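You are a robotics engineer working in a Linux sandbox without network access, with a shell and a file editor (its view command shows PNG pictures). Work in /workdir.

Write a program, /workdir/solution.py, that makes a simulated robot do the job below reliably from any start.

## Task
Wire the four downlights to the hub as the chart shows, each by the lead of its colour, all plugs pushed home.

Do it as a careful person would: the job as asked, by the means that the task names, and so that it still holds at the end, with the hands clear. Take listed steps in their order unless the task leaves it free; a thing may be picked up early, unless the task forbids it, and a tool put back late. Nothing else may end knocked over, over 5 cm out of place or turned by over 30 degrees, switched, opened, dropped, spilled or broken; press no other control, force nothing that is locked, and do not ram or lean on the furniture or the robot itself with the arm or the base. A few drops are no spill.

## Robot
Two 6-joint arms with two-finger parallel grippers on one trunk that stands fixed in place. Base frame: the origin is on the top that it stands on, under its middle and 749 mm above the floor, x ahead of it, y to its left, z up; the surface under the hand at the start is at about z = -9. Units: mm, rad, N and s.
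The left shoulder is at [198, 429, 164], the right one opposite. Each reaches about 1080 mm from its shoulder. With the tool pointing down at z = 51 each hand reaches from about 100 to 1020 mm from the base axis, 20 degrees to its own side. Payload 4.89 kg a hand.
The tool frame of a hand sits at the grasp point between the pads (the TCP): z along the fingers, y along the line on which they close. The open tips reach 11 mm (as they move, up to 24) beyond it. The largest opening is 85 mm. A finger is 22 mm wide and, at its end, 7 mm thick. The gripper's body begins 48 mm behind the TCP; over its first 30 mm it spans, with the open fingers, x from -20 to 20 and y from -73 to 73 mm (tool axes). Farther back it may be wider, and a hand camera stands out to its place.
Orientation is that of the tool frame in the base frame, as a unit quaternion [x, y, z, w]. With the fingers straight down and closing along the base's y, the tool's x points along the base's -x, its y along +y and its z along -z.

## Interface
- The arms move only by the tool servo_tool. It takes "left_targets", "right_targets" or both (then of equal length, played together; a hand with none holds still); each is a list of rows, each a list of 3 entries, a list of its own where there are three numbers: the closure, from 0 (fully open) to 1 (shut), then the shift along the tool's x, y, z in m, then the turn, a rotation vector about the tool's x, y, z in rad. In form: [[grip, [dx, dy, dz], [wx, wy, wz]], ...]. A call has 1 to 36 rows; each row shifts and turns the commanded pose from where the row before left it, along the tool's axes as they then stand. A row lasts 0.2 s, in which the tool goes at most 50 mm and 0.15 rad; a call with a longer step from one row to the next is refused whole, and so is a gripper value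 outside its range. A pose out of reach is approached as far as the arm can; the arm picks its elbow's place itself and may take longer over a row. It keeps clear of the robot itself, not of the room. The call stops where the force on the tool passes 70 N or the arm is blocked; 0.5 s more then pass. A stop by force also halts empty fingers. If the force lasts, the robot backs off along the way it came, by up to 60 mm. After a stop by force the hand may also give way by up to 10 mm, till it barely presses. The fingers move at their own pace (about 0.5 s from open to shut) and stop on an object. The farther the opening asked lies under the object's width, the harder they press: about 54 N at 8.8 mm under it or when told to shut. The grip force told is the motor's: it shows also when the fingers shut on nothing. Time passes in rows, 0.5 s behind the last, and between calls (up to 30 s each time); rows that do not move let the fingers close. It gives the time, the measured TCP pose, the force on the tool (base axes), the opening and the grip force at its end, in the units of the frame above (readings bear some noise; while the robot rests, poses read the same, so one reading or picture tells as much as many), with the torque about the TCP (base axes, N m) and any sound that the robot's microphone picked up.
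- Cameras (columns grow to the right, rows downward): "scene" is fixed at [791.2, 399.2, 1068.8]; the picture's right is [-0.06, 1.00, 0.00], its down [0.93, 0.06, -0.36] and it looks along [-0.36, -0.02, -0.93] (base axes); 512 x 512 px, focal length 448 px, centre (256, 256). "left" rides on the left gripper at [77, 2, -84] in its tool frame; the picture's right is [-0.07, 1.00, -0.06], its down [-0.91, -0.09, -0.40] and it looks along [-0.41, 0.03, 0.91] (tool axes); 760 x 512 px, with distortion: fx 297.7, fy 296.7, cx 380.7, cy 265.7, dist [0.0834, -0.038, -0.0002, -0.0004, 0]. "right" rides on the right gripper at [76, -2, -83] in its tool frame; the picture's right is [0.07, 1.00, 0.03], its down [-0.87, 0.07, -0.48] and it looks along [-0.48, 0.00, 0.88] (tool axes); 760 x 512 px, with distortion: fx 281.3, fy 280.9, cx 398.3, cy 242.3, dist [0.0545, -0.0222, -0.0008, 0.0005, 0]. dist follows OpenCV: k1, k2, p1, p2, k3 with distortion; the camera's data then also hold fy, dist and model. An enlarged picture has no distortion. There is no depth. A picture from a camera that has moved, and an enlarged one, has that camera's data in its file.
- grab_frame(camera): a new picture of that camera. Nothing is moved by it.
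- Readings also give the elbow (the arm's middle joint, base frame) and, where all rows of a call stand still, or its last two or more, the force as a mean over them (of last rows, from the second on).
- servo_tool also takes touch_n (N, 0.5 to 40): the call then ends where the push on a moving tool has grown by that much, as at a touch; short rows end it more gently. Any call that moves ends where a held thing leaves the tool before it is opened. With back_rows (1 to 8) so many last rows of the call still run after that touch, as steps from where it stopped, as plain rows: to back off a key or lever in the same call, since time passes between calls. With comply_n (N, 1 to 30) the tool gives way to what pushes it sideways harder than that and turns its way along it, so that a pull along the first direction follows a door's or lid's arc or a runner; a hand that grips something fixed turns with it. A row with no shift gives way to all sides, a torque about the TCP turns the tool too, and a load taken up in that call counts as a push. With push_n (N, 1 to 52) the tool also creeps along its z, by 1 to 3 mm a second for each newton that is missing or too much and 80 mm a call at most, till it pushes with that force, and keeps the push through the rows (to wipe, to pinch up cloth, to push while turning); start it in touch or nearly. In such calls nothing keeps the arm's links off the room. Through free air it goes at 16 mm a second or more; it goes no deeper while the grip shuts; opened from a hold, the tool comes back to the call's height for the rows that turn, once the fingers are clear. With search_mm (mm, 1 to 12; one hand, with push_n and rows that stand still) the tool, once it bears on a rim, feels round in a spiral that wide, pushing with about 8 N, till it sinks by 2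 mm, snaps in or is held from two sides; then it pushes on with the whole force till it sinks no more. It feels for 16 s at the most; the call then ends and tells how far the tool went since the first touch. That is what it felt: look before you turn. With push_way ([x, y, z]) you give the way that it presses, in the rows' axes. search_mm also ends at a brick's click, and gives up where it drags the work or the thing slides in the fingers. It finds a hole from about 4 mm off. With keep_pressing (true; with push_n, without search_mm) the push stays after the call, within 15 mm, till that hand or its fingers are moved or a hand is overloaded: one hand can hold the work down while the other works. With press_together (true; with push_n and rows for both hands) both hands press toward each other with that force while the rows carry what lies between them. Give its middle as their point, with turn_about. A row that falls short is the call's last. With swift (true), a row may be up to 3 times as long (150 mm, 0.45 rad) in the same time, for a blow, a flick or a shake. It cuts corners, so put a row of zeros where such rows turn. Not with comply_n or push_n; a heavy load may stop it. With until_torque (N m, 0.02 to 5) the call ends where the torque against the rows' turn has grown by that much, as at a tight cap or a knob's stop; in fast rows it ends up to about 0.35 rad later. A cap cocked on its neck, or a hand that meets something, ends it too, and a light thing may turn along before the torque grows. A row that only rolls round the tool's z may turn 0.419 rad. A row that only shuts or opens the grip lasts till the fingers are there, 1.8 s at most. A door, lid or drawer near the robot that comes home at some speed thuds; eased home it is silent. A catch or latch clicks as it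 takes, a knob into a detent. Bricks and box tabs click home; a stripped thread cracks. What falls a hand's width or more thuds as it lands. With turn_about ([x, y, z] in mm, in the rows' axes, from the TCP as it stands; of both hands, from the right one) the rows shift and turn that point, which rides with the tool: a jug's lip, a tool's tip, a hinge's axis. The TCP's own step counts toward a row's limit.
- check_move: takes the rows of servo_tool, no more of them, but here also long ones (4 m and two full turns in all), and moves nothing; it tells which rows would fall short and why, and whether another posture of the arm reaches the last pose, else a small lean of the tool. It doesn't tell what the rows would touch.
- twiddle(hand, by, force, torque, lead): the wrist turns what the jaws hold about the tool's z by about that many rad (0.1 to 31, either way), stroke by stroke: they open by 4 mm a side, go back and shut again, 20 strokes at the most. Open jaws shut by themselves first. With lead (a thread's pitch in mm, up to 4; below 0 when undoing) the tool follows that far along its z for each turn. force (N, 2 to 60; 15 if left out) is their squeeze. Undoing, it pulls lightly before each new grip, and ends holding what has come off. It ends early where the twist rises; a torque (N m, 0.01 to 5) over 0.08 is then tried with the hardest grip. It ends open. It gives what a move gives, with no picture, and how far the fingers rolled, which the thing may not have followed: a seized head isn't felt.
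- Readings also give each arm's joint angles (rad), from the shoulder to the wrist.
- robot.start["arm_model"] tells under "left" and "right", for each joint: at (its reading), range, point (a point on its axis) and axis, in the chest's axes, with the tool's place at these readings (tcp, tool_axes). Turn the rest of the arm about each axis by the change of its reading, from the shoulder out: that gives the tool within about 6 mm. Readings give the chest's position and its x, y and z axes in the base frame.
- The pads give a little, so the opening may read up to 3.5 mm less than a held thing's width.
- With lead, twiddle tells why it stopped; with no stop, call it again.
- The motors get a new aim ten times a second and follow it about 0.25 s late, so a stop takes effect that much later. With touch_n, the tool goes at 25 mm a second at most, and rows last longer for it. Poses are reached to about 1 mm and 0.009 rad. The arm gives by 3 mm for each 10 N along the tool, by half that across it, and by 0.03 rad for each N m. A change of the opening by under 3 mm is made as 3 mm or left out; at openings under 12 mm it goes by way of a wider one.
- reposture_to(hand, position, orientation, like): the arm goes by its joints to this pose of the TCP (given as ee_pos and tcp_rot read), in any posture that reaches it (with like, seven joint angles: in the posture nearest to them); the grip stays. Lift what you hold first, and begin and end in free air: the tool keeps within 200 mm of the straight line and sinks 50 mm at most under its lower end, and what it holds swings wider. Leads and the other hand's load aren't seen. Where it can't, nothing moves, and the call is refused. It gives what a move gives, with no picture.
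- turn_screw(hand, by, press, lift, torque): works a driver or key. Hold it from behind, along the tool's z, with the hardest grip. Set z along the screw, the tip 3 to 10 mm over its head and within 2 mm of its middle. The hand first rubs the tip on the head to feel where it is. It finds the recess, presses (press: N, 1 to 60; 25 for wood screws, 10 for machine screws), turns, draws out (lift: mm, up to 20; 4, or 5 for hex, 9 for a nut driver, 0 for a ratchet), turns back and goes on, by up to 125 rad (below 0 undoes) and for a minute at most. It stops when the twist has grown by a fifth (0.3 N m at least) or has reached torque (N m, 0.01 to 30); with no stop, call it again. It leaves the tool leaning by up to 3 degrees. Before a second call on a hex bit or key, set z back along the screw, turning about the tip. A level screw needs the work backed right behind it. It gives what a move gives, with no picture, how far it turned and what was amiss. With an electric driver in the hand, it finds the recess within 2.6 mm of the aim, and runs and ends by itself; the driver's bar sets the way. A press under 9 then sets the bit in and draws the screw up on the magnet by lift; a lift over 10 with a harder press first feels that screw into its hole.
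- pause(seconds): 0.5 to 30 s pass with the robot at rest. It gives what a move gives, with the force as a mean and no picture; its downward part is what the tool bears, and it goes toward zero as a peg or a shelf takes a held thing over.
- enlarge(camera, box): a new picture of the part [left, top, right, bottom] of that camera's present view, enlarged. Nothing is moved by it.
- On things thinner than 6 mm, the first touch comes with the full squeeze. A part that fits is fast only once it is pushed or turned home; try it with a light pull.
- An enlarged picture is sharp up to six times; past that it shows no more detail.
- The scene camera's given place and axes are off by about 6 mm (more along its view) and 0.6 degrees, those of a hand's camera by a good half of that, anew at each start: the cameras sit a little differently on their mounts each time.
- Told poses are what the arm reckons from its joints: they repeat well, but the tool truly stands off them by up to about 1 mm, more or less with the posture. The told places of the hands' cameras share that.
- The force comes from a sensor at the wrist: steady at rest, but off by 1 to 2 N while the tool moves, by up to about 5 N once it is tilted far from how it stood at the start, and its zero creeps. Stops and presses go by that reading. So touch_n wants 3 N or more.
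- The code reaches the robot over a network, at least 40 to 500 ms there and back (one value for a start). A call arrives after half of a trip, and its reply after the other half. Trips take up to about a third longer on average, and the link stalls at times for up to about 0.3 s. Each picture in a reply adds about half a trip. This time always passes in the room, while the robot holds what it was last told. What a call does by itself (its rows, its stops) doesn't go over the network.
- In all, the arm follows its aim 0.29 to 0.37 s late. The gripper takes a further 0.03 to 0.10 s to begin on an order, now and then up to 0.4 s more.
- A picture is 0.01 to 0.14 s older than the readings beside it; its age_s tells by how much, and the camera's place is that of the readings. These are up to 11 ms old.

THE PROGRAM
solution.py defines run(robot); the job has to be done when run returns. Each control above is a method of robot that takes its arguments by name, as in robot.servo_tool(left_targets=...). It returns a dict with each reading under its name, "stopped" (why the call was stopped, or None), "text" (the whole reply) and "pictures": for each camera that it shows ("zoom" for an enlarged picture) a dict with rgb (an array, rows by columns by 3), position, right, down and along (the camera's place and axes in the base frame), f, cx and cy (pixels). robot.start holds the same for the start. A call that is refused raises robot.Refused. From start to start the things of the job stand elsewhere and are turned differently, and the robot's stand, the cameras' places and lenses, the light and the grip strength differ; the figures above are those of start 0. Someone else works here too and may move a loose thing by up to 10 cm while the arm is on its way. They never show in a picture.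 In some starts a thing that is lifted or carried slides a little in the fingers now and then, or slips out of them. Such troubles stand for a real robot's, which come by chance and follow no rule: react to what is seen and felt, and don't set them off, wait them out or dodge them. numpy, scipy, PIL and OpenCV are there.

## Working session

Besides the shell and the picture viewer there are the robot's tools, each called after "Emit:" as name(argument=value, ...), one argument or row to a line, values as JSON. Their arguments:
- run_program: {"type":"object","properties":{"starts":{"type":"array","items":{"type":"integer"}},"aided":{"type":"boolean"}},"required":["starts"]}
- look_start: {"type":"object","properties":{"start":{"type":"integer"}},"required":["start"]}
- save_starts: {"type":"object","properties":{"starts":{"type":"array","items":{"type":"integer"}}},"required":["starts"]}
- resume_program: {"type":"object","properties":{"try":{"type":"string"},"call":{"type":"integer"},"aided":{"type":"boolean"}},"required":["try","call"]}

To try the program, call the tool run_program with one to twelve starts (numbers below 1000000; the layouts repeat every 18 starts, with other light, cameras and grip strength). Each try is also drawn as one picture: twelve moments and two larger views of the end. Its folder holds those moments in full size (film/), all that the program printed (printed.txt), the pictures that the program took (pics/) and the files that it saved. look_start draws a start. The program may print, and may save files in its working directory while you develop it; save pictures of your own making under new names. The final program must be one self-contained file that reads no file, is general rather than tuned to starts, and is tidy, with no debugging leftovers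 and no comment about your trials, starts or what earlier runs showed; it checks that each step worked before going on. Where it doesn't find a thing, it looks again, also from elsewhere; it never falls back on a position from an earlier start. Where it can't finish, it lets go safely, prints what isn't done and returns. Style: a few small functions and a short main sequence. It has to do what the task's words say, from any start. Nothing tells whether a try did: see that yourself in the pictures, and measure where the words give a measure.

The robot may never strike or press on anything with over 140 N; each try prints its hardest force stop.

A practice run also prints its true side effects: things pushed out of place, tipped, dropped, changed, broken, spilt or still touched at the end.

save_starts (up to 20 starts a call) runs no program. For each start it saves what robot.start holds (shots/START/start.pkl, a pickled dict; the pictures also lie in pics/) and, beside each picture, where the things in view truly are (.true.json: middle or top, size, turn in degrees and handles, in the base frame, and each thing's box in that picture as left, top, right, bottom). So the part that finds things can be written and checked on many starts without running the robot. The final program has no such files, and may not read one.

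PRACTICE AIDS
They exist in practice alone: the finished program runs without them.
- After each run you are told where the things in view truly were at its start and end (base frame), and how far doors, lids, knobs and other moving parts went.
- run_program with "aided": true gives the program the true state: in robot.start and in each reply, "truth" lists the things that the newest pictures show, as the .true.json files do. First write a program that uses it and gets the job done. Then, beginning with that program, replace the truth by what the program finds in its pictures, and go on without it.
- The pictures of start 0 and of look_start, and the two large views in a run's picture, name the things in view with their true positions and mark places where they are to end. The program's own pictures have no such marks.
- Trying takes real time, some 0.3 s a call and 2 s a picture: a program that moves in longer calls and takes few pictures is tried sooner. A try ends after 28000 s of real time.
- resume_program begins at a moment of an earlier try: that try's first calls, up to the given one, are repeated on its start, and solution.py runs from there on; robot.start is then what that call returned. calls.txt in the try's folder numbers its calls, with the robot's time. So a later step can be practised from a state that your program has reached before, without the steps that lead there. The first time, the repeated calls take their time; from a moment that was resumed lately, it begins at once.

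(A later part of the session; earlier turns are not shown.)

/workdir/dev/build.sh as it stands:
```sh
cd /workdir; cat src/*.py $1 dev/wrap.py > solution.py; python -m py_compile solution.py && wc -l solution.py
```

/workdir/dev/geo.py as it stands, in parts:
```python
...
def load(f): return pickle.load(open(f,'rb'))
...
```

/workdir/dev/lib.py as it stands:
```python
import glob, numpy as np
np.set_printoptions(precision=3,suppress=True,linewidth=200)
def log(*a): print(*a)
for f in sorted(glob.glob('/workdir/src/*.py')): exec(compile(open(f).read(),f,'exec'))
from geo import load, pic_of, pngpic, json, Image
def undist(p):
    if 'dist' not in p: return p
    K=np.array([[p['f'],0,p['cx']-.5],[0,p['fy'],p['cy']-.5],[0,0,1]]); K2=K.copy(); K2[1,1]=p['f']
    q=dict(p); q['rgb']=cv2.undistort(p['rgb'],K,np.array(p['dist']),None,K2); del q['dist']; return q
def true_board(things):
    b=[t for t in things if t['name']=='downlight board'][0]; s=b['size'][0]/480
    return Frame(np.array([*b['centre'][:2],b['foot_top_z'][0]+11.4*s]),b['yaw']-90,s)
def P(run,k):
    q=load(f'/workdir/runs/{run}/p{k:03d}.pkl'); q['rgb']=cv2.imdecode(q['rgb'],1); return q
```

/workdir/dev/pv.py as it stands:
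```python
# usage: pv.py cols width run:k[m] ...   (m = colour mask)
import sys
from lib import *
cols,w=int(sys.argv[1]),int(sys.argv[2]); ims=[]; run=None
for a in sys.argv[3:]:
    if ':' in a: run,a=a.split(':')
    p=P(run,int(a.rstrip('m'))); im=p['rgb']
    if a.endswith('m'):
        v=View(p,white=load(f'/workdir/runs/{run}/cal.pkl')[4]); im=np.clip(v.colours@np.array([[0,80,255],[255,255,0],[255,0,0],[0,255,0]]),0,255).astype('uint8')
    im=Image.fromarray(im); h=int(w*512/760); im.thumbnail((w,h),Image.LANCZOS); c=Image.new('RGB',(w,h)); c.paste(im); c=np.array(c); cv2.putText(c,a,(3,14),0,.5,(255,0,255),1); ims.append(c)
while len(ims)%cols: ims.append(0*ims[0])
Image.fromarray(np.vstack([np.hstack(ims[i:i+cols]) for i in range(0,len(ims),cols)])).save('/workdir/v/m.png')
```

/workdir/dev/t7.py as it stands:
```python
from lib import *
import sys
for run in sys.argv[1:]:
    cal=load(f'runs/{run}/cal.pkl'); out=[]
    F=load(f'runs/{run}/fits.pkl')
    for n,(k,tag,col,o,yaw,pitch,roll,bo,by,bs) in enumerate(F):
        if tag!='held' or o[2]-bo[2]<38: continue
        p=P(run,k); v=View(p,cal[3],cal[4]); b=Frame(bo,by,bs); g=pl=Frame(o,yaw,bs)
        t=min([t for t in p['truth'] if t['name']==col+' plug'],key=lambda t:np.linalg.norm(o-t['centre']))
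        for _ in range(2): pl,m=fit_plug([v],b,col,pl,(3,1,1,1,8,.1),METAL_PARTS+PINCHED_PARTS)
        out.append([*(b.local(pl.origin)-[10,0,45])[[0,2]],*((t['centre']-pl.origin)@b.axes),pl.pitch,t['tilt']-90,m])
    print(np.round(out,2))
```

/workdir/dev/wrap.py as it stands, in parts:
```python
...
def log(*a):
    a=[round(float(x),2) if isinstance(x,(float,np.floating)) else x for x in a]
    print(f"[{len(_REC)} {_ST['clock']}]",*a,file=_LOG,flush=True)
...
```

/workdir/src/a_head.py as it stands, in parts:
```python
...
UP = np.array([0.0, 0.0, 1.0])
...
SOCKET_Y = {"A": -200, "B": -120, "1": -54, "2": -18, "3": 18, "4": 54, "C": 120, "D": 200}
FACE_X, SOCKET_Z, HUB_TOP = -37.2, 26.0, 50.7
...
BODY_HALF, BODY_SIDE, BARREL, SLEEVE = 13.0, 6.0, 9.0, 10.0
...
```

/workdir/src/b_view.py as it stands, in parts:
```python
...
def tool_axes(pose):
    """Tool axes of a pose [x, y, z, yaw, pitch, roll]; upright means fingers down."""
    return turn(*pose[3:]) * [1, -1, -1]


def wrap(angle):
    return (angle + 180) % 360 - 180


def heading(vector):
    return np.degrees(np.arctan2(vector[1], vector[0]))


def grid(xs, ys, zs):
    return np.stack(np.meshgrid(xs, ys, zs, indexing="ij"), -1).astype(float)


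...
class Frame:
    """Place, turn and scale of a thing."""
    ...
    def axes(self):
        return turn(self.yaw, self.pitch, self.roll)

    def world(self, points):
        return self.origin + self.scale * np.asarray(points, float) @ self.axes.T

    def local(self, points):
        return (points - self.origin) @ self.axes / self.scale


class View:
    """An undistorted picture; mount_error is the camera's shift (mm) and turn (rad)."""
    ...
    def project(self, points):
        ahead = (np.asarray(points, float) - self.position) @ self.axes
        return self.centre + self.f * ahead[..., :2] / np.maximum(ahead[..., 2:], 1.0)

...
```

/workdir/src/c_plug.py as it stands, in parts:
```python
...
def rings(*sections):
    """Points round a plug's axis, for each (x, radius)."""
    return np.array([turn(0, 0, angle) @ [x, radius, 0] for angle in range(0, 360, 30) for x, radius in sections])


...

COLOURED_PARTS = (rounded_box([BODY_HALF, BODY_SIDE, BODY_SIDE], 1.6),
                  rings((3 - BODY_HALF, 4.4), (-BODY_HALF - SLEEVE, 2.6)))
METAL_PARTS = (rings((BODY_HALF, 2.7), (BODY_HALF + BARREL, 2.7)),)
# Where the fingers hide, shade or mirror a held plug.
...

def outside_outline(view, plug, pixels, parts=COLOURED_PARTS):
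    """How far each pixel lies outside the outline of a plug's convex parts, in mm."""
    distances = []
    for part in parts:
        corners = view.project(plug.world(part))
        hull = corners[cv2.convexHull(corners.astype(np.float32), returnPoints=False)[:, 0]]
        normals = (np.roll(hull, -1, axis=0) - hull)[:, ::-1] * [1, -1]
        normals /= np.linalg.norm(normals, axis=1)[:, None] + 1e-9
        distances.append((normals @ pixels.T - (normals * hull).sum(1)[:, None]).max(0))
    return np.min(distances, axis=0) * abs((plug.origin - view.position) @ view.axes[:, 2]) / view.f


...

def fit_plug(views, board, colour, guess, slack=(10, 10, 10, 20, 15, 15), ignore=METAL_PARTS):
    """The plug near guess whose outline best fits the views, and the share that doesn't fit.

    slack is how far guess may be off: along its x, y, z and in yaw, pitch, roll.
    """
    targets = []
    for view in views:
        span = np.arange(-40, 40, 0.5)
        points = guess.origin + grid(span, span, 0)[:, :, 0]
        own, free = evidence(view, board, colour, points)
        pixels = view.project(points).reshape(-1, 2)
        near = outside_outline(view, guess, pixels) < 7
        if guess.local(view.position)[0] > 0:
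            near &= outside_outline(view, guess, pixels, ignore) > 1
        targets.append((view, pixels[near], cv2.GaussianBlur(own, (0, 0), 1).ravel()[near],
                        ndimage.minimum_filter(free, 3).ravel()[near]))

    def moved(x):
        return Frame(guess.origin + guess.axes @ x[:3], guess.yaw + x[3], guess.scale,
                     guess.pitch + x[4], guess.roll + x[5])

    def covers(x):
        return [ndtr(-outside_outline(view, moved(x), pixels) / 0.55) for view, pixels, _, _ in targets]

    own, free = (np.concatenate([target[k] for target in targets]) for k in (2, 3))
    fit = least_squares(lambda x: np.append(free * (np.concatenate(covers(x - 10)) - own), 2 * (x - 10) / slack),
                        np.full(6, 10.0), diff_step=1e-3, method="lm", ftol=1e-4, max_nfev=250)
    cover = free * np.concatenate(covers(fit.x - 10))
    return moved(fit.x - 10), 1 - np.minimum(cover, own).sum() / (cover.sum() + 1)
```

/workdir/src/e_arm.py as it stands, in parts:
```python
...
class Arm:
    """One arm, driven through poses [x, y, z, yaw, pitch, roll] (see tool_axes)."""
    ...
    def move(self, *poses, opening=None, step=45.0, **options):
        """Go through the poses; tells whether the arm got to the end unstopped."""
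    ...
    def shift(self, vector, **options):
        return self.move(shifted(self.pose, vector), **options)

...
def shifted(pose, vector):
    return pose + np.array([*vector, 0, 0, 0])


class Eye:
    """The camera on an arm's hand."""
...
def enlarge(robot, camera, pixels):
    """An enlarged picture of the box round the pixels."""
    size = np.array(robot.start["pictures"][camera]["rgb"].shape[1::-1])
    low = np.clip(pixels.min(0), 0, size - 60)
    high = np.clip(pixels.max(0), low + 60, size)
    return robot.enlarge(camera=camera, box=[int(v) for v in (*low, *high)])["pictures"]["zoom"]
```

View /workdir/v/m.png

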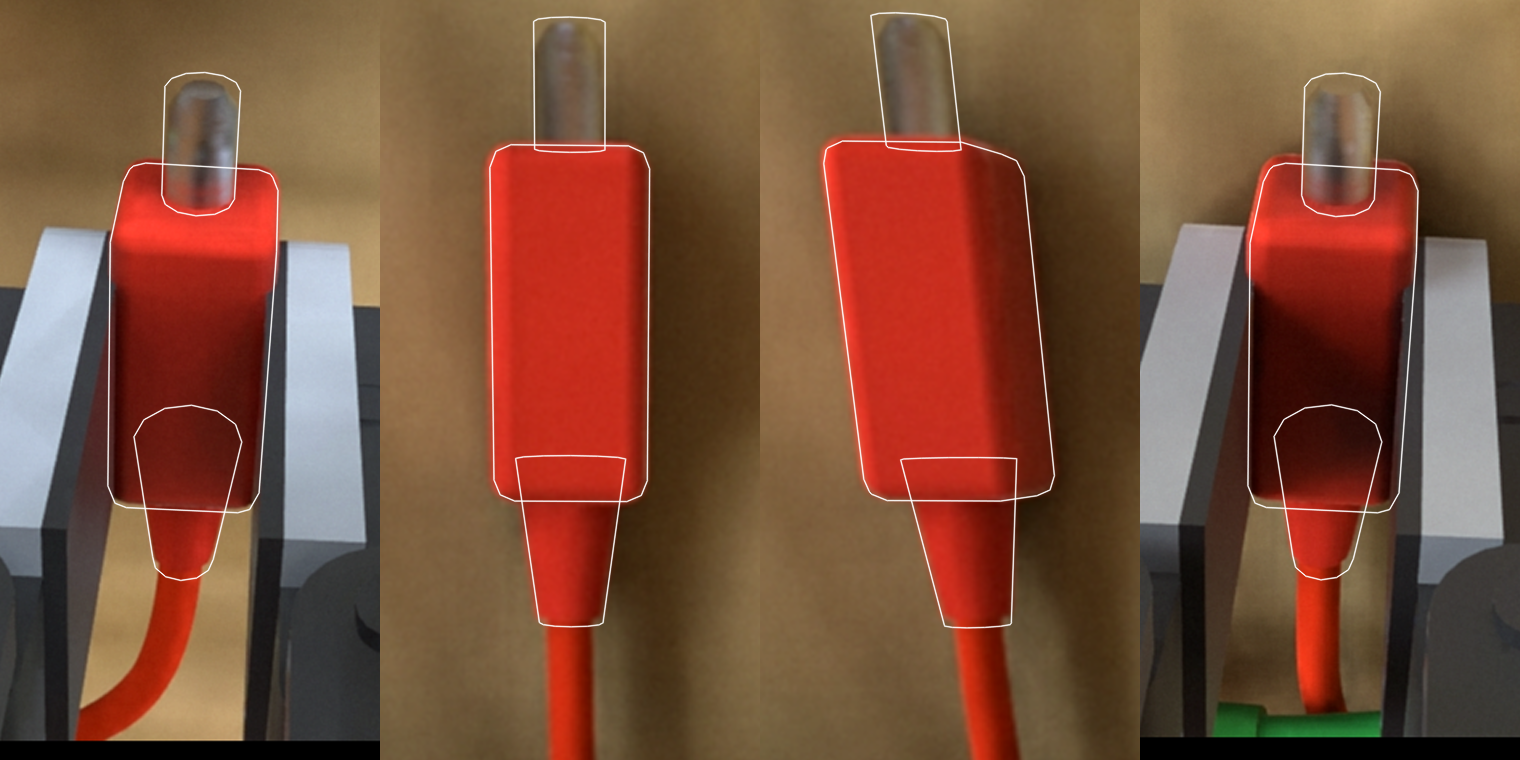

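```bash
cd /workdir && export PYTHONPATH=dev:$PYTHONPATH; python - <<'EOF'
p='src/c_plug.py'; s=open(p).read()
a=s.index("METAL_PARTS = ("); b=s.index("def outside_outline")
s=s[:a]+'''# What a fit leaves out: the barrel, the cable and, of a held plug, what the fingers shade or mirror.
BARREL_ZONE = rings((BODY_HALF, 2.7), (BODY_HALF + BARREL, 2.7))
CABLE_ZONE = rings((-BODY_HALF - SLEEVE - 2, 2), (-45, 12))
FINGER_ZONE = grid([-9, 8], [-20, 20], BODY_SIDE).reshape(-1, 3)


'''+s[b:]
s=s.replace("ignore=METAL_PARTS","ignore=()")
s=s.replace('''        near = outside_outline(view, guess, pixels) < 7
        if guess.local(view.position)[0] > 0:
            near &= outside_outline(view, guess, pixels, ignore) > 1
''','''        near = outside_outline(view, guess, pixels) < 7
        near &= outside_outline(view, guess, pixels, (BARREL_ZONE, CABLE_ZONE, *ignore)) > 1
''')
open(p,'w').write(s)
EOF
sed -i 's/METAL_PARTS+PINCHED_PARTS/[FINGER_ZONE]/; s/print(np.round(out,2))/print(np.round(np.array(out).T,1))/' dev/t7.py; python dev/t7.py 010_start15 010_start3; sed -i 's/(-BODY_HALF - SLEEVE, 2.6)/(-BODY_HALF - SLEEVE, 2.5)/; s/BODY_SIDE, BODY_SIDE\], 1.6)/BODY_SIDE, BODY_SIDE], 1.3)/' src/c_plug.py;  python dev/t7.py 010_start15 010_start3
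```

```text
[[-0.1  0.6  1.   0.7  1.1  1.1 -0.2 -0.3 -0.3 -0.2 -0.9  0.2]
 [ 0.3 -0.4 -1.  -0.3 -0.7  0.3 -0.2 -1.1 -2.1 -1.  -1.3 -1.2]
 [ 0.7 -0.5  0.  -0.4 -0.4 -0.9  0.4 -0.1  0.2  0.   0.2 -0.5]
 [-1.8 -1.4 -1.3 -1.  -1.4 -0.8 -1.  -1.9 -1.  -1.3 -1.6 -1.3]
 [-1.7 -0.  -0.4 -0.1 -0.7 -0.7 -1.2 -1.2 -1.2 -0.4 -1.1 -1.1]
 [-2.5  2.3  1.6  0.5  0.4  2.6 -1.3 -0.4 -0.5 -2.  -1.3 -1. ]
 [ 1.  -1.   0.   1.   0.   0.   0.   0.   0.   2.   0.   0. ]
 [ 0.   0.   0.   0.   0.   0.   0.   0.   0.   0.   0.   0. ]]
[[ 0.6 -0.6  0.1  0.8 -0.7 -0.4 -0.9  0.1  0.4 -0.2  0.2  0.4  0.1]
 [-0.8  1.1 -0.9 -0.5 -1.6 -0.4 -0.7 -0.6 -1.  -1.6 -1.  -1.5 -1.7]
 [-0.1  0.9  0.7 -0.  -0.1  0.4  0.6  0.9  0.5 -0.3 -0.2  0.1  0.7]
 [-0.3 -0.1 -0.2 -0.3  0.1 -0.5 -0.6 -0.1 -0.1 -0.7 -0.2 -0.1  0. ]
 [-0.1 -0.1  0.   0.5 -0.2 -0.5 -0.2 -0.4 -0.8  0.7  0.1 -0.4 -0.2]
 [-0.7  1.4 -0.9  1.  -2.7 -2.1  1.5 -0.6 -0.6  1.  -0.3 -0.7 -0.7]
 [ 1.   0.   0.   0.   0.   0.  -4.  -1.  -1.  -1.   0.   0.  -1. ]
 [ 0.   0.   0.   0.   0.   0.   0.   0.   0.   0.   0.   0.   0. ]]
[[ 0.1  0.9  1.2  0.9  1.3  1.3  0.1 -0.1 -0.1  0.  -0.7  0.4]
 [ 0.3 -0.6 -1.2 -0.5 -0.9  0.1 -0.3 -1.3 -2.3 -1.2 -1.5 -1.4]
 [ 0.5 -0.7 -0.2 -0.6 -0.7 -1.1  0.2 -0.3  0.  -0.2  0.  -0.8]
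 [-1.7 -1.4 -1.3 -1.  -1.4 -0.7 -1.  -1.9 -1.  -1.3 -1.6 -1.3]
 [-1.7  0.2 -0.1  0.1 -0.5 -0.5 -1.1 -1.  -1.  -0.2 -0.8 -0.9]
 [-2.3  1.5  0.8 -0.1 -0.7  0.9 -1.1 -1.1 -1.2 -2.9 -2.1 -1.9]
 [ 1.  -1.   0.   1.   0.   0.   0.   0.   0.   2.   0.   0. ]
 [ 0.   0.   0.   0.   0.   0.   0.   0.   0.   0.   0.   0. ]]
[[ 0.8 -0.7  0.3  1.  -0.5 -0.2 -0.7  0.3  0.6 -0.1  0.4  0.6  0.2]
 [-1.1  0.9 -1.2 -0.6 -1.8 -0.6 -1.  -0.8 -1.3 -1.7 -1.2 -1.7 -1.9]
 [-0.3  0.9  0.5 -0.2 -0.4  0.2  0.4  0.7  0.3 -0.4 -0.4 -0.1  0.5]
 [-0.3 -0.1 -0.2 -0.3  0.1 -0.5 -0.6 -0.1 -0.1 -0.7 -0.2 -0.1  0. ]
 [ 0.2  0.1  0.3  0.7 -0.  -0.3  0.1 -0.1 -0.6  0.8  0.3 -0.2  0.1]
 [-1.4  1.8 -1.3 -0.1 -3.6 -2.9  1.1 -1.2 -1.1 -0.  -1.  -1.2 -1.1]
 [ 1.   0.   0.   0.   0.   0.  -4.  -1.  -1.  -1.   0.   0.  -1. ]
 [ 0.   0.   0.   0.   0.   0.   0.   0.   0.   0.   0.   0.   0. ]]
```

```bash
cd /workdir && export PYTHONPATH=dev:$PYTHONPATH; sed -i 's/BODY_SIDE, BODY_SIDE\], 1.3)/BODY_SIDE, BODY_SIDE], 1.6)/' src/c_plug.py; python - <<'EOF'
from lib import *
import os
for d in sorted(os.listdir('shots'),key=int):
    th=json.load(open(f'shots/{d}/pics/000_scene.true.json'))['things']; T=true_board(th)
    c=[t for t in th if t['name']=='wiring chart'][0]
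    print(d,int(d)%18,T.origin.round(),round(T.yaw),round(T.scale,2),'rD',round(np.linalg.norm(T.world([-110,165,0])[:2]-[60,-420])),'rA',round(np.linalg.norm(T.world([-110,-400,0])[:2]-[60,-420])),'chart',T.local(np.array(c['centre']))[:2].round(),round(wrap(c['yaw']-90-T.yaw)),c['size'])
EOF
```

```text
0 0 [463. 307.   3.] 46 1.01 rD 790 rA 717 chart [-304. -105.] 2 [416.0, 191.0, 263.0]
1 1 [467. 290.   4.] 44 1.14 rD 781 rA 699 chart [-295.  -58.] -4 [409.0, 187.0, 258.0]
2 2 [524. 282.   4.] 42 1.13 rD 797 rA 731 chart [-277.   -6.] 5 [407.0, 186.0, 257.0]
3 3 [503. 286.  11.] 49 1.06 rD 769 rA 766 chart [-291.   -8.] 9 [415.0, 190.0, 262.0]
4 4 [475. 285.   9.] 50 0.99 rD 759 rA 745 chart [-312.   11.] -1 [395.0, 181.0, 249.0]
5 5 [472. 241.  12.] 37 1.05 rD 761 rA 627 chart [-269.  -82.] 5 [390.0, 179.0, 246.0]
6 6 [543. 354.   6.] 50 1.12 rD 840 rA 844 chart [-280.  -80.] -3 [389.0, 179.0, 246.0]
7 7 [469. 259.   3.] 45 1.04 rD 749 rA 692 chart [-296.   14.] -9 [417.0, 191.0, 264.0]
8 8 [476. 378.  12.] 46 1.07 rD 861 rA 765 chart [-340.   -6.] 24 [417.0, 191.0, 263.0]
9 9 [472. 319.   7.] 46 1.13 rD 802 rA 732 chart [-298.  -16.] 13 [407.0, 186.0, 257.0]
10 10 [568. 351.  13.] 41 1.11 rD 880 rA 792 chart [-309.   18.] -8 [399.0, 183.0, 252.0]
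11 11 [484. 368.   7.] 46 1.0 rD 855 rA 768 chart [-318. -120.] 1 [394.0, 181.0, 249.0]
12 12 [533. 241.   9.] 47 1.01 rD 746 rA 757 chart [-339.   26.] -17 [410.0, 188.0, 259.0]
13 13 [546. 301.  10.] 50 1.06 rD 794 rA 819 chart [-315.   19.] -13 [412.0, 189.0, 260.0]
14 14 [523. 262.   6.] 44 1.14 rD 769 rA 739 chart [-279.   12.] 4 [389.0, 179.0, 246.0]
15 15 [453. 249.   4.] 40 1.07 rD 753 rA 636 chart [-306.  -59.] -3 [390.0, 179.0, 247.0]
16 16 [471. 309.   9.] 45 1.08 rD 797 rA 718 chart [-297.  -43.] -12 [404.0, 185.0, 255.0]
17 17 [525. 239.  12.] 39 1.14 rD 768 rA 692 chart [-294.  -33.] -10 [412.0, 189.0, 261.0]
18 0 [463. 307.   3.] 46 1.01 rD 790 rA 717 chart [-304. -105.] 2 [416.0, 191.0, 263.0]
19 1 [467. 290.   4.] 44 1.14 rD 781 rA 699 chart [-295.  -58.] -4 [409.0, 187.0, 258.0]
20 2 [524. 282.   4.] 42 1.13 rD 797 rA 731 chart [-277.   -6.] 5 [407.0, 186.0, 257.0]
21 3 [503. 286.  11.] 49 1.06 rD 769 rA 766 chart [-291.   -8.] 9 [415.0, 190.0, 262.0]
22 4 [475. 285.   9.] 50 0.99 rD 759 rA 745 chart [-312.   11.] -1 [395.0, 181.0, 249.0]
23 5 [472. 241.  12.] 37 1.05 rD 761 rA 627 chart [-269.  -82.] 5 [390.0, 179.0, 246.0]
1000 10 [568. 351.  13.] 41 1.11 rD 880 rA 792 chart [-309.   18.] -8 [399.0, 183.0, 252.0]
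2001 3 [503. 286.  11.] 49 1.06 rD 769 rA 766 chart [-291.   -8.] 9 [415.0, 190.0, 262.0]
30002 14 [523. 262.   6.] 44 1.14 rD 769 rA 739 chart [-279.   12.] 4 [389.0, 179.0, 246.0]
55555 7 [469. 259.   3.] 45 1.04 rD 749 rA 692 chart [-296.   14.] -9 [417.0, 191.0, 264.0]
400003 7 [469. 259.   3.] 45 1.04 rD 749 rA 692 chart [-296.   14.] -9 [417.0, 191.0, 264.0]
999999 9 [472. 319.   7.] 46 1.13 rD 802 rA 732 chart [-298.  -16.] 13 [407.0, 186.0, 257.0]
```

```bash
cd /workdir && cat > dev/e7.py <<'EOF'
def run(robot):
    b=[t for t in robot.start['truth'] if t['name']=='downlight board'][0]; s=b['size'][0]/480
    B=Frame(np.array([*b['centre'][:2],b['foot_top_z'][0]+11.5*s]),b['yaw']-90,s)
    L=Arm(robot,'left'); R=Arm(robot,'right'); E=Eye(L)
    def hold(y,lean=40):
        p=np.array([*B.world([-90 if abs(y)<75 else -113,y,HUB_TOP]),B.yaw+270,lean,0]); return shifted(p,-tool_axes(p)@[11,0,24])
    wait=shifted(hold(-275),40*UP)
    R.move([*R.pose[:2],380,*R.pose[3:]],[*hold(-200)[:2],330,*wait[3:]],wait,opening=0)
    L.move([*L.pose[:2],350,*L.pose[3:]],[*B.world([50,100,250]),B.yaw+180,0,0],opening=12)
    for k in 'A1C2D':
        y=SOCKET_Y[k]
        q=np.array([*B.world([FACE_X+13,y,SOCKET_Z])+19*UP,B.yaw+180,0,0])
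        L.move(shifted(q,80*UP+30*B.axes[:,0]),shifted(q,10*B.axes[:,0]),q)
        h=hold(y-32)
        R.move(shifted(h,40*UP),shifted(h,8*UP)); log(k,'above',R.measured-h,R['wrist_force'],L['wrist_force'])
        R.shift(-14*UP,touch_n=4,step=3); log('touch',R.measured-h,R['wrist_force'])
        R.move(*[R.pose]*8,push_n=40,push_way=(-UP@tool_axes(R.pose)).tolist(),keep_pressing=True); log('press',R.measured-h,R['wrist_force']@B.axes)
        o=[]
        for i in range(4):
            L.shift(-3*B.axes[:,0]); o.append([((L.measured-q)[:3]@B.axes)[0],(L['wrist_force']@B.axes)[0],(np.array(L.reply['right_wrist_force'])@B.axes)[0]])
        log('push',np.array(o).T.ravel())
        if k in '2D': enlarge(robot,'scene',View(robot.start['pictures']['scene']).project(B.world(grid([-330,100],[y-330,y+150],[0,300])).reshape(-1,3))); robot.grab_frame(camera='right')
        L.move(shifted(q,10*B.axes[:,0]),shifted(q,80*UP+30*B.axes[:,0])); R.move(shifted(h,40*UP),wait)
EOF
sh dev/build.sh dev/e7.py
```

```text
911 solution.py
```

Emit:
run_program(
  starts=[10,5,8,15],
  aided=true,
)

```text
start 10: the program ran to its end; ended at 98 s after 56 calls; force stops 0; side effects: dl chart is still touched; picture: runs/011_start10/film.png
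truly, at the start (base frame, mm): blue lead middle [616.0, 352.0, 18.0]; blue plug middle [766.0, 238.0, 19.0], turned 137.0 degrees; blue plug middle [512.0, 504.0, 19.0], turned 168.0 degrees; yellow lead middle [643.0, 446.0, 19.0]; yellow plug middle [775.0, 329.0, 19.0], turned 15.0 degrees; yellow plug middle [546.0, 609.0, 19.0], turned -71.0 degrees; red lead middle [667.0, 390.0, 16.0]; red plug middle [794.0, 268.0, 19.0], turned 36.0 degrees; red plug middle [539.0, 513.0, 19.0], turned -9.0 degrees; green lead middle [581.0, 396.0, 16.0]; green plug middle [670.0, 254.0, 19.0], turned -97.0 degrees; green plug middle [476.0, 531.0, 19.0], turned -125.0 degrees; wiring chart middle [296.0, 141.0, 126.0], turned 123.0 degrees; downlight board middle [568.0, 351.0, 34.0], turned 131.0 degrees
truly, at the end (base frame, mm): blue lead middle [615.0, 352.0, 18.0]; blue plug middle [766.0, 237.0, 19.0], turned 138.0 degrees; blue plug middle [511.0, 504.0, 19.0], turned 175.0 degrees; yellow lead middle [643.0, 446.0, 19.0]; yellow plug middle [775.0, 329.0, 19.0], turned 24.0 degrees; yellow plug middle [545.0, 610.0, 19.0], turned -81.0 degrees; red lead middle [667.0, 390.0, 16.0]; red plug middle [794.0, 268.0, 19.0], turned 27.0 degrees; red plug middle [538.0, 513.0, 19.0], turned -15.0 degrees; green lead middle [581.0, 396.0, 16.0]; green plug middle [670.0, 254.0, 19.0], turned -92.0 degrees; green plug middle [475.0, 531.0, 19.0], turned -108.0 degrees; downlight board middle [568.0, 351.0, 34.0], turned 131.0 degrees; wiring chart middle [331.0, 154.0, 128.0], turned 116.0 degrees

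start 5: the program ran to its end; ended at 110 s after 56 calls; force stops 0; side effects: none; picture: runs/011_start5/film.png
truly, at the start (base frame, mm): blue lead middle [533.0, 271.0, 15.0]; blue plug middle [637.0, 150.0, 18.0], turned 108.0 degrees; blue plug middle [433.0, 386.0, 18.0], turned -164.0 degrees; yellow lead middle [564.0, 335.0, 15.0]; yellow plug middle [680.0, 201.0, 18.0], turned 108.0 degrees; yellow plug middle [461.0, 490.0, 18.0], turned 102.0 degrees; red lead middle [559.0, 310.0, 15.0]; red plug middle [640.0, 182.0, 18.0], turned 112.0 degrees; red plug middle [449.0, 451.0, 18.0], turned 132.0 degrees; green lead middle [498.0, 262.0, 15.0]; green plug middle [572.0, 100.0, 18.0], turned 128.0 degrees; green plug middle [367.0, 379.0, 18.0], turned 131.0 degrees; wiring chart middle [298.0, 2.0, 123.0], turned 132.0 degrees; downlight board middle [472.0, 241.0, 32.0], turned 127.0 degrees
truly, at the end (base frame, mm): blue lead middle [533.0, 271.0, 15.0]; blue plug middle [638.0, 149.0, 18.0], turned 117.0 degrees; blue plug middle [432.0, 386.0, 18.0], turned -148.0 degrees; yellow lead middle [564.0, 335.0, 15.0]; yellow plug middle [681.0, 201.0, 18.0], turned 108.0 degrees; yellow plug middle [461.0, 490.0, 18.0], turned 57.0 degrees; red lead middle [559.0, 310.0, 15.0]; red plug middle [640.0, 182.0, 18.0], turned 112.0 degrees; red plug middle [449.0, 451.0, 18.0], turned 84.0 degrees; green lead middle [498.0, 262.0, 15.0]; green plug middle [572.0, 100.0, 18.0], turned 140.0 degrees; green plug middle [367.0, 379.0, 18.0], turned 108.0 degrees; downlight board middle [472.0, 241.0, 32.0], turned 127.0 degrees; wiring chart middle [298.0, 2.0, 123.0], turned 132.0 degrees

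start 8: the program ran to its end; ended at 95 s after 56 calls; force stops 0; side effects: none; picture: runs/011_start8/film.png
truly, at the start (base frame, mm): blue lead middle [536.0, 408.0, 16.0]; blue plug middle [680.0, 282.0, 18.0], turned -45.0 degrees; blue plug middle [368.0, 490.0, 18.0], turned -145.0 degrees; yellow lead middle [561.0, 476.0, 16.0]; yellow plug middle [709.0, 358.0, 18.0], turned 18.0 degrees; yellow plug middle [426.0, 612.0, 18.0], turned -23.0 degrees; red lead middle [531.0, 434.0, 18.0]; red plug middle [687.0, 336.0, 18.0], turned 113.0 degrees; red plug middle [421.0, 585.0, 18.0], turned -155.0 degrees; green lead middle [493.0, 410.0, 15.0]; green plug middle [599.0, 306.0, 18.0], turned 88.0 degrees; green plug middle [378.0, 551.0, 18.0], turned -101.0 degrees; wiring chart middle [227.0, 111.0, 132.0], turned 160.0 degrees; downlight board middle [476.0, 378.0, 33.0], turned 136.0 degrees
truly, at the end (base frame, mm): blue lead middle [536.0, 408.0, 16.0]; blue plug middle [680.0, 282.0, 18.0], turned -38.0 degrees; blue plug middle [368.0, 490.0, 18.0], turned 173.0 degrees; yellow lead middle [561.0, 476.0, 16.0]; yellow plug middle [709.0, 358.0, 18.0], turned 11.0 degrees; yellow plug middle [426.0, 612.0, 18.0], turned -46.0 degrees; red lead middle [530.0, 434.0, 18.0]; red plug middle [687.0, 336.0, 18.0], turned 91.0 degrees; red plug middle [420.0, 586.0, 18.0], turned -125.0 degrees; green lead middle [493.0, 410.0, 15.0]; green plug middle [599.0, 306.0, 18.0], turned 87.0 degrees; green plug middle [378.0, 551.0, 18.0], turned -95.0 degrees; downlight board middle [477.0, 378.0, 33.0], turned 136.0 degrees; wiring chart middle [227.0, 111.0, 132.0], turned 160.0 degrees

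start 15: the program ran to its end; ended at 90 s after 56 calls; force stops 0; side effects: none; picture: runs/011_start15/film.png
truly, at the start (base frame, mm): blue lead middle [526.0, 275.0, 7.0]; blue plug middle [642.0, 136.0, 10.0], turned 75.0 degrees; blue plug middle [409.0, 422.0, 10.0], turned -111.0 degrees; yellow lead middle [551.0, 348.0, 7.0]; yellow plug middle [680.0, 206.0, 10.0], turned -27.0 degrees; yellow plug middle [433.0, 499.0, 10.0], turned -64.0 degrees; red lead middle [544.0, 312.0, 8.0]; red plug middle [667.0, 164.0, 10.0], turned -50.0 degrees; red plug middle [421.0, 460.0, 10.0], turned -51.0 degrees; green lead middle [450.0, 264.0, 7.0]; green plug middle [593.0, 138.0, 10.0], turned 3.0 degrees; green plug middle [322.0, 406.0, 10.0], turned -26.0 degrees; wiring chart middle [243.0, -10.0, 115.0], turned 127.0 degrees; downlight board middle [453.0, 249.0, 25.0], turned 130.0 degrees
truly, at the end (base frame, mm): blue lead middle [526.0, 275.0, 7.0]; blue plug middle [642.0, 137.0, 10.0], turned 75.0 degrees; blue plug middle [409.0, 422.0, 10.0], turned -99.0 degrees; yellow lead middle [550.0, 348.0, 7.0]; yellow plug middle [680.0, 207.0, 10.0], turned -30.0 degrees; yellow plug middle [432.0, 499.0, 10.0], turned -53.0 degrees; red lead middle [544.0, 312.0, 7.0]; red plug middle [667.0, 164.0, 10.0], turned -49.0 degrees; red plug middle [420.0, 460.0, 10.0], turned -43.0 degrees; green lead middle [450.0, 264.0, 7.0]; green plug middle [593.0, 138.0, 10.0], turned -5.0 degrees; green plug middle [321.0, 406.0, 10.0], turned -11.0 degrees; downlight board middle [453.0, 249.0, 25.0], turned 130.0 degrees; wiring chart middle [243.0, -10.0, 115.0], turned 127.0 degrees
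```

```bash
cd /workdir && cut -c1-170 runs/011_start10/log.txt | grep -v "stopped in row.*force on the tool"; for s in 5 8 15; do echo $s; grep -E "push|>" runs/011_start$s/log.txt | grep -v "stopped in row.*force on the tool" | cut -c1-170; done
```

```text
[4 13.2] A above [ 0.39 -0.17  7.88 -0.02  0.01 -0.25] [-1.6  1.1 -0.7] [ 0.1 -0.5 -0.2]
[5 15.1] touch [ 0.29 -0.57 -2.62  0.06 -0.13 -0.17] [-1.1  0.5 -0.2]
[6 17.4] press [ 2.19 -1.17 -3.62  0.17  0.53  0.11] [-8.99  1.85 39.7 ]
[10 21.1] push [-2.8  -3.43 -3.37 -3.37 -0.11  8.09 15.19 23.91 -8.98 -8.78 -8.69 -8.99]
[14 29.6] 1 above [-1.04  0.08  8.28  0.08 -0.22 -0.11] [-1.4  0.9 -0.6] [ 0.2 -0.7  0.4]
[15 31.5] touch [-0.94 -0.32 -2.82  0.06 -0.13 -0.17] [-1.3  1.5 -0.4]
[16 33.8] press [-0.74  0.28 -3.12  0.5   1.07  0.53] [-8.89  6.54 39.2 ]
[20 37.6] push [-2.97 -3.65 -3.71 -3.72 -0.11  9.05 16.41 26.51 -8.46 -8.72 -8.67 -8.68]
[24 47.7] C above [-0.29  0.46  7.28 -0.19 -0.18 -0.1 ] [-1.3  0.9 -0.7] [ 0.1 -0.5 -0.4]
[25 49.5] touch [-0.29  0.46 -2.42 -0.19 -0.18 -0.1 ] [-1.2  0.7 -0.2]
[26 51.9] press [ 0.21  0.26 -2.62  0.15  0.95  0.17] [-12.83   2.01  39.1 ]
[30 55.6] push [ -3.12  -3.56  -3.48  -3.56   0.52   8.21  17.15  27.19 -12.68 -12.88 -12.6  -12.82]
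[34 65.8] 2 above [-0.29  0.45  8.48  0.06 -0.13 -0.17] [-1.4  0.9 -0.6] [ 0.1 -0.1 -0.5]
[35 67.5] touch [ 0.01  0.45 -0.62  0.06 -0.13 -0.17] [-1.5  0.7  0.1]
[36 69.9] press [ 0.21  0.05 -0.82  0.23  0.92  0.09] [-13.7   3.3  39.6]
[40 73.6] push [ -2.43  -3.51  -3.51  -3.51  -0.07   6.31  16.14  26.08 -13.42 -13.13 -13.12 -13.49]
[46 85.0] D above [-0.41  0.81  7.08 -0.05 -0.24 -0.16] [-1.7  0.7 -0.6] [ 0.  -0.8  0. ]
[47 86.7] touch [ 0.29  0.41 -1.72 -0.05 -0.24 -0.16] [-1.2  0.5 -0.3]
[48 89.0] press [ 0.39  0.11 -2.02  0.25  0.83  0.15] [-11.15  -0.78  40.6 ]
[52 92.7] push [ -3.59  -4.01  -4.01  -4.22  -0.23   9.74  21.1   31.03 -11.16 -10.99 -10.74 -11.73]
[56 98.4] cpu 0.28
5
[10 23.6] push [ -2.24  -2.56  -2.5   -2.5    0.5    8.2   15.24  24.1  -11.69 -11.39 -11.55 -11.53]
[20 41.9] push [ -2.87  -2.93  -2.93  -3.01   1.16  10.47  19.98  29.24 -12.83 -12.89 -12.49 -12.91]
[30 61.7] push [ -2.83  -3.57  -3.57  -3.57   0.84   9.28  17.77  27.98 -11.3  -11.14 -11.1  -11.46]
[40 81.4] push [ -3.08  -3.14  -3.14  -3.14   1.48  10.71  20.53  30.72 -11.99 -12.11 -11.91 -12.07]
[52 103.0] push [ -2.9   -3.54  -3.54  -3.74   0.5   10.2   18.86  30.02 -11.96 -11.68 -11.72 -11.76]
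8
[10 22.1] push [ -3.15  -3.58  -3.51  -3.58  -0.07   8.12  16.43  25.04 -12.17 -12.17 -12.31 -12.31]
[20 38.7] push [ -2.97  -3.19  -3.19  -3.19  -0.07   9.61  17.52  28.47 -12.55 -12.34 -12.41 -12.42]
[30 55.1] push [ -2.9   -3.05  -3.05  -3.05  -0.21  10.46  18.29  28.39 -12.38 -12.59 -12.52 -12.66]
[40 71.8] push [ -3.22  -3.22  -3.22  -3.22   0.14  10.54  21.22  31.11 -13.2  -12.85 -12.99 -13.13]
[46 83.4]   > right hand out of reach, approached as far as the arm can: row 12 (row 12: the arm would meet the other arm; s
[48 86.2]   > right hand out of reach, approached as far as the arm can: row 1 (row 1: the arm would meet the robot's body; 
[49 87.3]   > stops so far: 1 | stopped in row 1 (left hand): the arm was blocked (arm near the other arm); the commanded pose is now the meas
[50 88.4]   > stops so far: 1
[51 89.3]   > left hand out of reach, approached as far as the arm can: row 1 (row 1: the arm would meet the other arm; shor | stops so far: 1
[52 90.3]   > left hand out of reach, approached as far as the arm can: row 1 (row 1: the arm would meet the other arm; shor | stops so far: 1
[52 90.3] push [-2.81 -3.17 -3.24 -3.24  0.07  6.9   6.97  6.9  -1.07 -0.72 -0.58 -0.65]
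[55 92.0]   > stops so far: 1
[56 95.3]   > stops so far: 1
15
[10 20.5] push [ -3.2   -3.98  -3.98  -4.04  -0.41   7.73  15.1   23.77 -11.52 -10.93 -10.99 -11.06]
[20 35.1] push [ -3.06  -3.06  -3.13  -3.13   1.75  10.77  20.88  30.32 -11.68 -11.99 -12.14 -11.67]
[30 51.2] push [ -2.23  -2.23  -2.3   -2.37   3.97  14.31  25.24  35.91 -11.5  -11.99 -11.69 -11.9 ]
[40 67.3] push [ -2.83  -2.77  -2.91  -2.91   2.79  10.45  20.42  30.33 -11.83 -11.69 -11.76 -11.66]
[52 84.6] push [ -2.07  -2.14  -2.14  -2.56   5.71  15.66  26.43  35.69 -10.89 -10.96 -11.39 -13.05]
```

```bash
cd /workdir && export PYTHONPATH=dev:$PYTHONPATH; python dev/pv.py 3 520 011_start10:41 42 53 011_start8:41 53 011_start5:42; python - <<'EOF'
from lib import *
for k in (41,42,53): print([(t['centre'],t['yaw'],t['tilt']) for t in P('011_start10',k)['truth'] if 'chart' in t['name']])
EOF
```

```text
[([322.0, 147.0, 126.0], 118.0, 0)]
[([322.0, 147.0, 126.0], 118.0, 0)]
[([332.0, 155.0, 129.0], 116.0, 2)]
```

View /workdir/v/m.png

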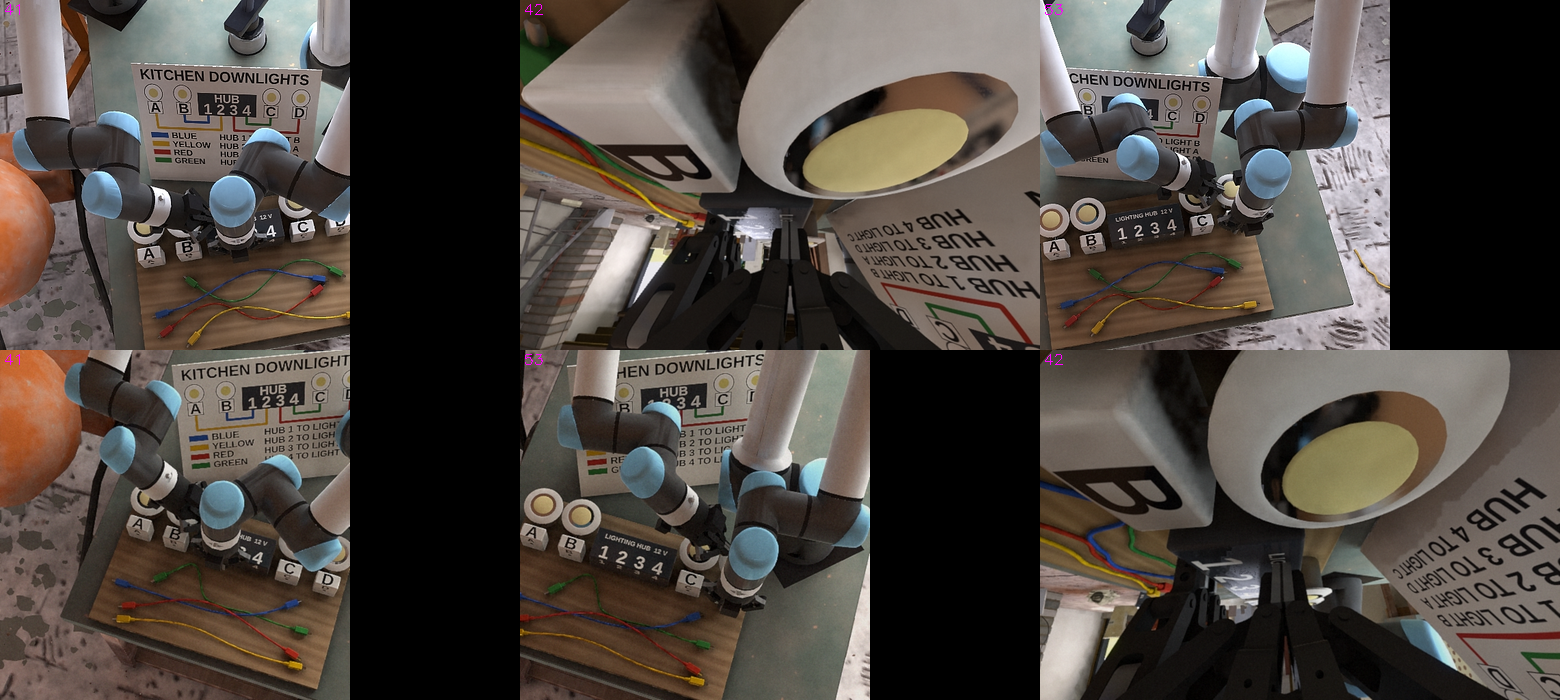

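View /workdir/runs/011_start10/film.png

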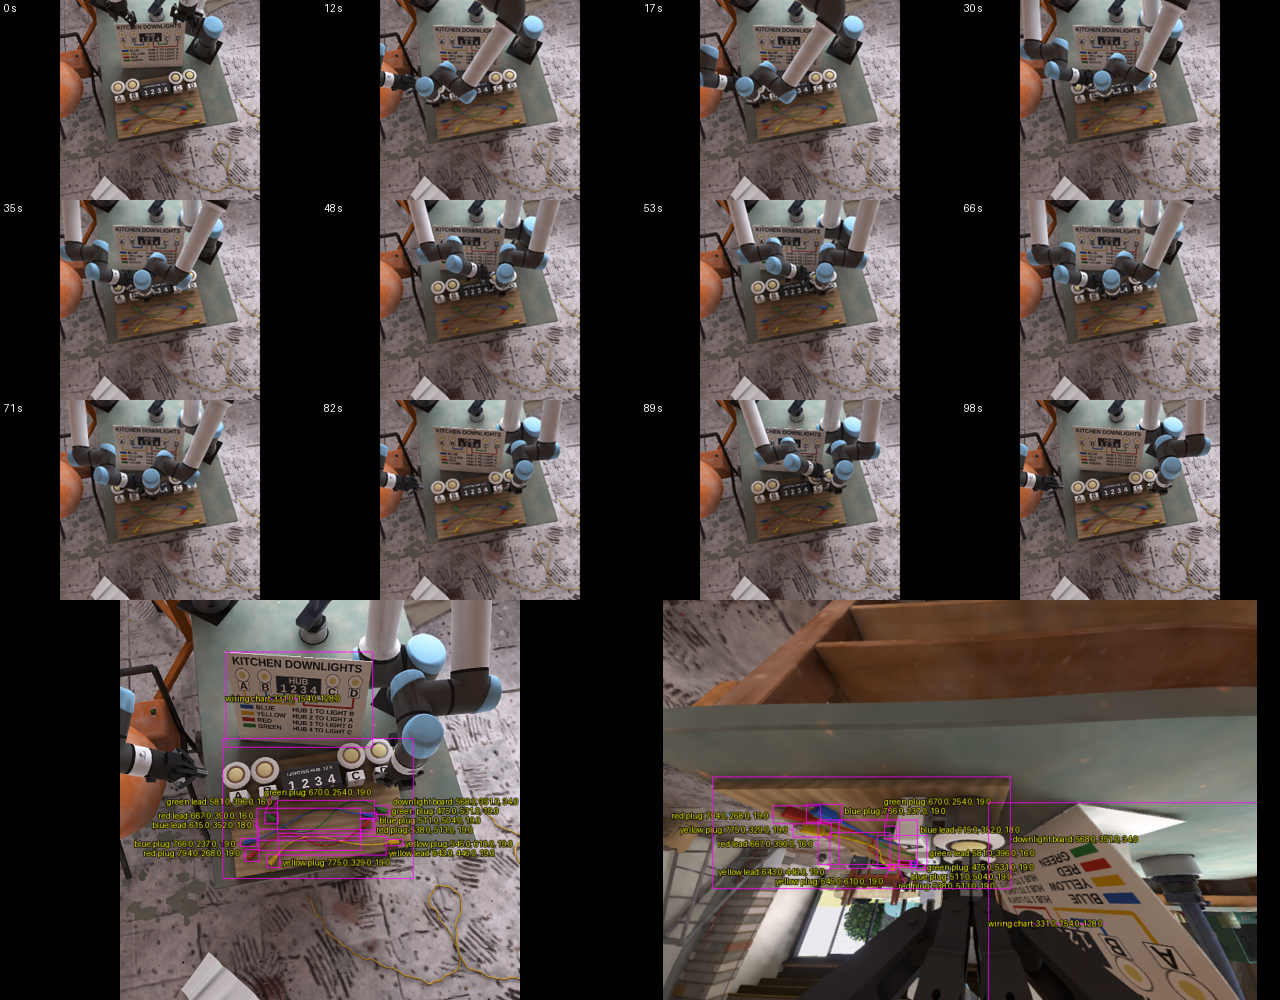

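```bash
cd /workdir && export PYTHONPATH=dev:$PYTHONPATH; cat > dev/t9.py <<'EOF'
from lib import *
base=np.array([60,420.,0])
def q1(p): w=(p-base)[:2]; return heading(w)+np.degrees(np.arcsin(134/np.linalg.norm(w)))
for d in range(18):
    st=load(f'shots/{d}/start.pkl')
    th=json.load(open(f'shots/{d}/pics/000_scene.true.json'))['things']; T=true_board(th)
    c=[t for t in th if t['name']=='wiring chart'][0]; C=Frame(np.array([*c['centre'][:2],c['foot_top_z'][0]]),c['yaw']-90,c['size'][0]/400)
    e=[C.world([91-z*.577,200,z])-base for z in (164,250)]
    need=max(q1(np.array(t['centre'])) for t in th if t['name'].endswith('plug'))
    print(d,'edge r,ang',[(round(np.linalg.norm(p[:2])),round(heading(p)+90)) for p in e],'start q1',round(-np.degrees(st['left_joint angles'][0])),'D',round(q1(T.world([-22,200,0]))),'plugs',round(need), 'rD',round(np.linalg.norm((T.world([-22,200,0])-base)[:2])))
print({k:np.array(v).round(2).tolist() for k,v in st['arm_model']['left'].items()})
EOF
python dev/t9.py; grep -n "would meet" runs/011_start8/calls.txt | cut -c1-400 | head -3; python - <<'EOF'
from lib import *
r=load('runs/011_start8/rec.pkl')
for k in (45,47): print([l for l in r[k][2]['text'].split('\n') if 'reach' in l], r[k][2]['right_ee_pos'],r[k][2]['left_elbow'],r[k][2]['right_elbow'])
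EOF
```

```text
0 edge r,ang [(293, 22), (320, 13)] start q1 94 D 36 plugs 40 rD 242
1 edge r,ang [(267, 17), (291, 8)] start q1 32 D 39 plugs 32 rD 232
2 edge r,ang [(233, 21), (259, 11)] start q1 33 D 30 plugs 32 rD 295
3 edge r,ang [(275, 15), (313, 8)] start q1 75 D 27 plugs 37 rD 268
4 edge r,ang [(244, 14), (275, 5)] start q1 75 D 27 plugs 36 rD 251
5 edge r,ang [(295, 21), (315, 13)] start q1 30 D 25 plugs 29 rD 268
6 edge r,ang [(312, 41), (321, 33)] start q1 96 D 38 plugs 41 rD 301
7 edge r,ang [(208, 16), (231, 4)] start q1 -14 D 26 plugs 32 rD 248
8 edge r,ang [(243, -7), (294, -9)] start q1 88 D 51 plugs 47 rD 261
9 edge r,ang [(255, 3), (298, -2)] start q1 73 D 44 plugs 42 rD 235
10 edge r,ang [(168, 48), (163, 30)] start q1 7 D 36 plugs 36 rD 354
11 edge r,ang [(272, 32), (289, 22)] start q1 72 D 44 plugs 44 rD 275
12 edge r,ang [(263, 26), (271, 15)] start q1 30 D 15 plugs 25 rD 315
13 edge r,ang [(237, 33), (246, 21)] start q1 28 D 26 plugs 31 rD 309
14 edge r,ang [(254, 18), (281, 9)] start q1 41 D 26 plugs 30 rD 287
15 edge r,ang [(283, 13), (306, 5)] start q1 36 D 29 plugs 33 rD 239
16 edge r,ang [(229, 27), (239, 15)] start q1 74 D 39 plugs 41 rD 243
17 edge r,ang [(274, 27), (280, 17)] start q1 35 D 23 plugs 25 rD 302
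['right hand out of reach, approached as far as the arm can: row 12 (row 12: the arm would meet the other arm; short by 31.0 mm and 0.0 rad)'] [267.8, 409.9, 131.3] [-49.0, 273.0, 546.9] [228.8, -153.1, 448.1]
["right hand out of reach, approached as far as the arm can: row 1 (row 1: the arm would meet the robot's body; short by 0.0 mm and 0.0 rad)"] [267.7, 409.9, 131.3] [-48.9, 272.9, 547.9] [228.8, -153.1, 448.1]Traceback (most recent call last):
  File "/workdir/dev/t9.py", line 11, in <module>
    print({k:np.array(v).round(2).tolist() for k,v in st['arm_model']['left'].items()})
             ~~~~~~~~~~~~~~~~~^^^
numpy._core._exceptions._UFuncOutputCastingError: Cannot cast ufunc 'multiply' output from dtype('float64') to dtype('bool') with casting rule 'same_kind'
```

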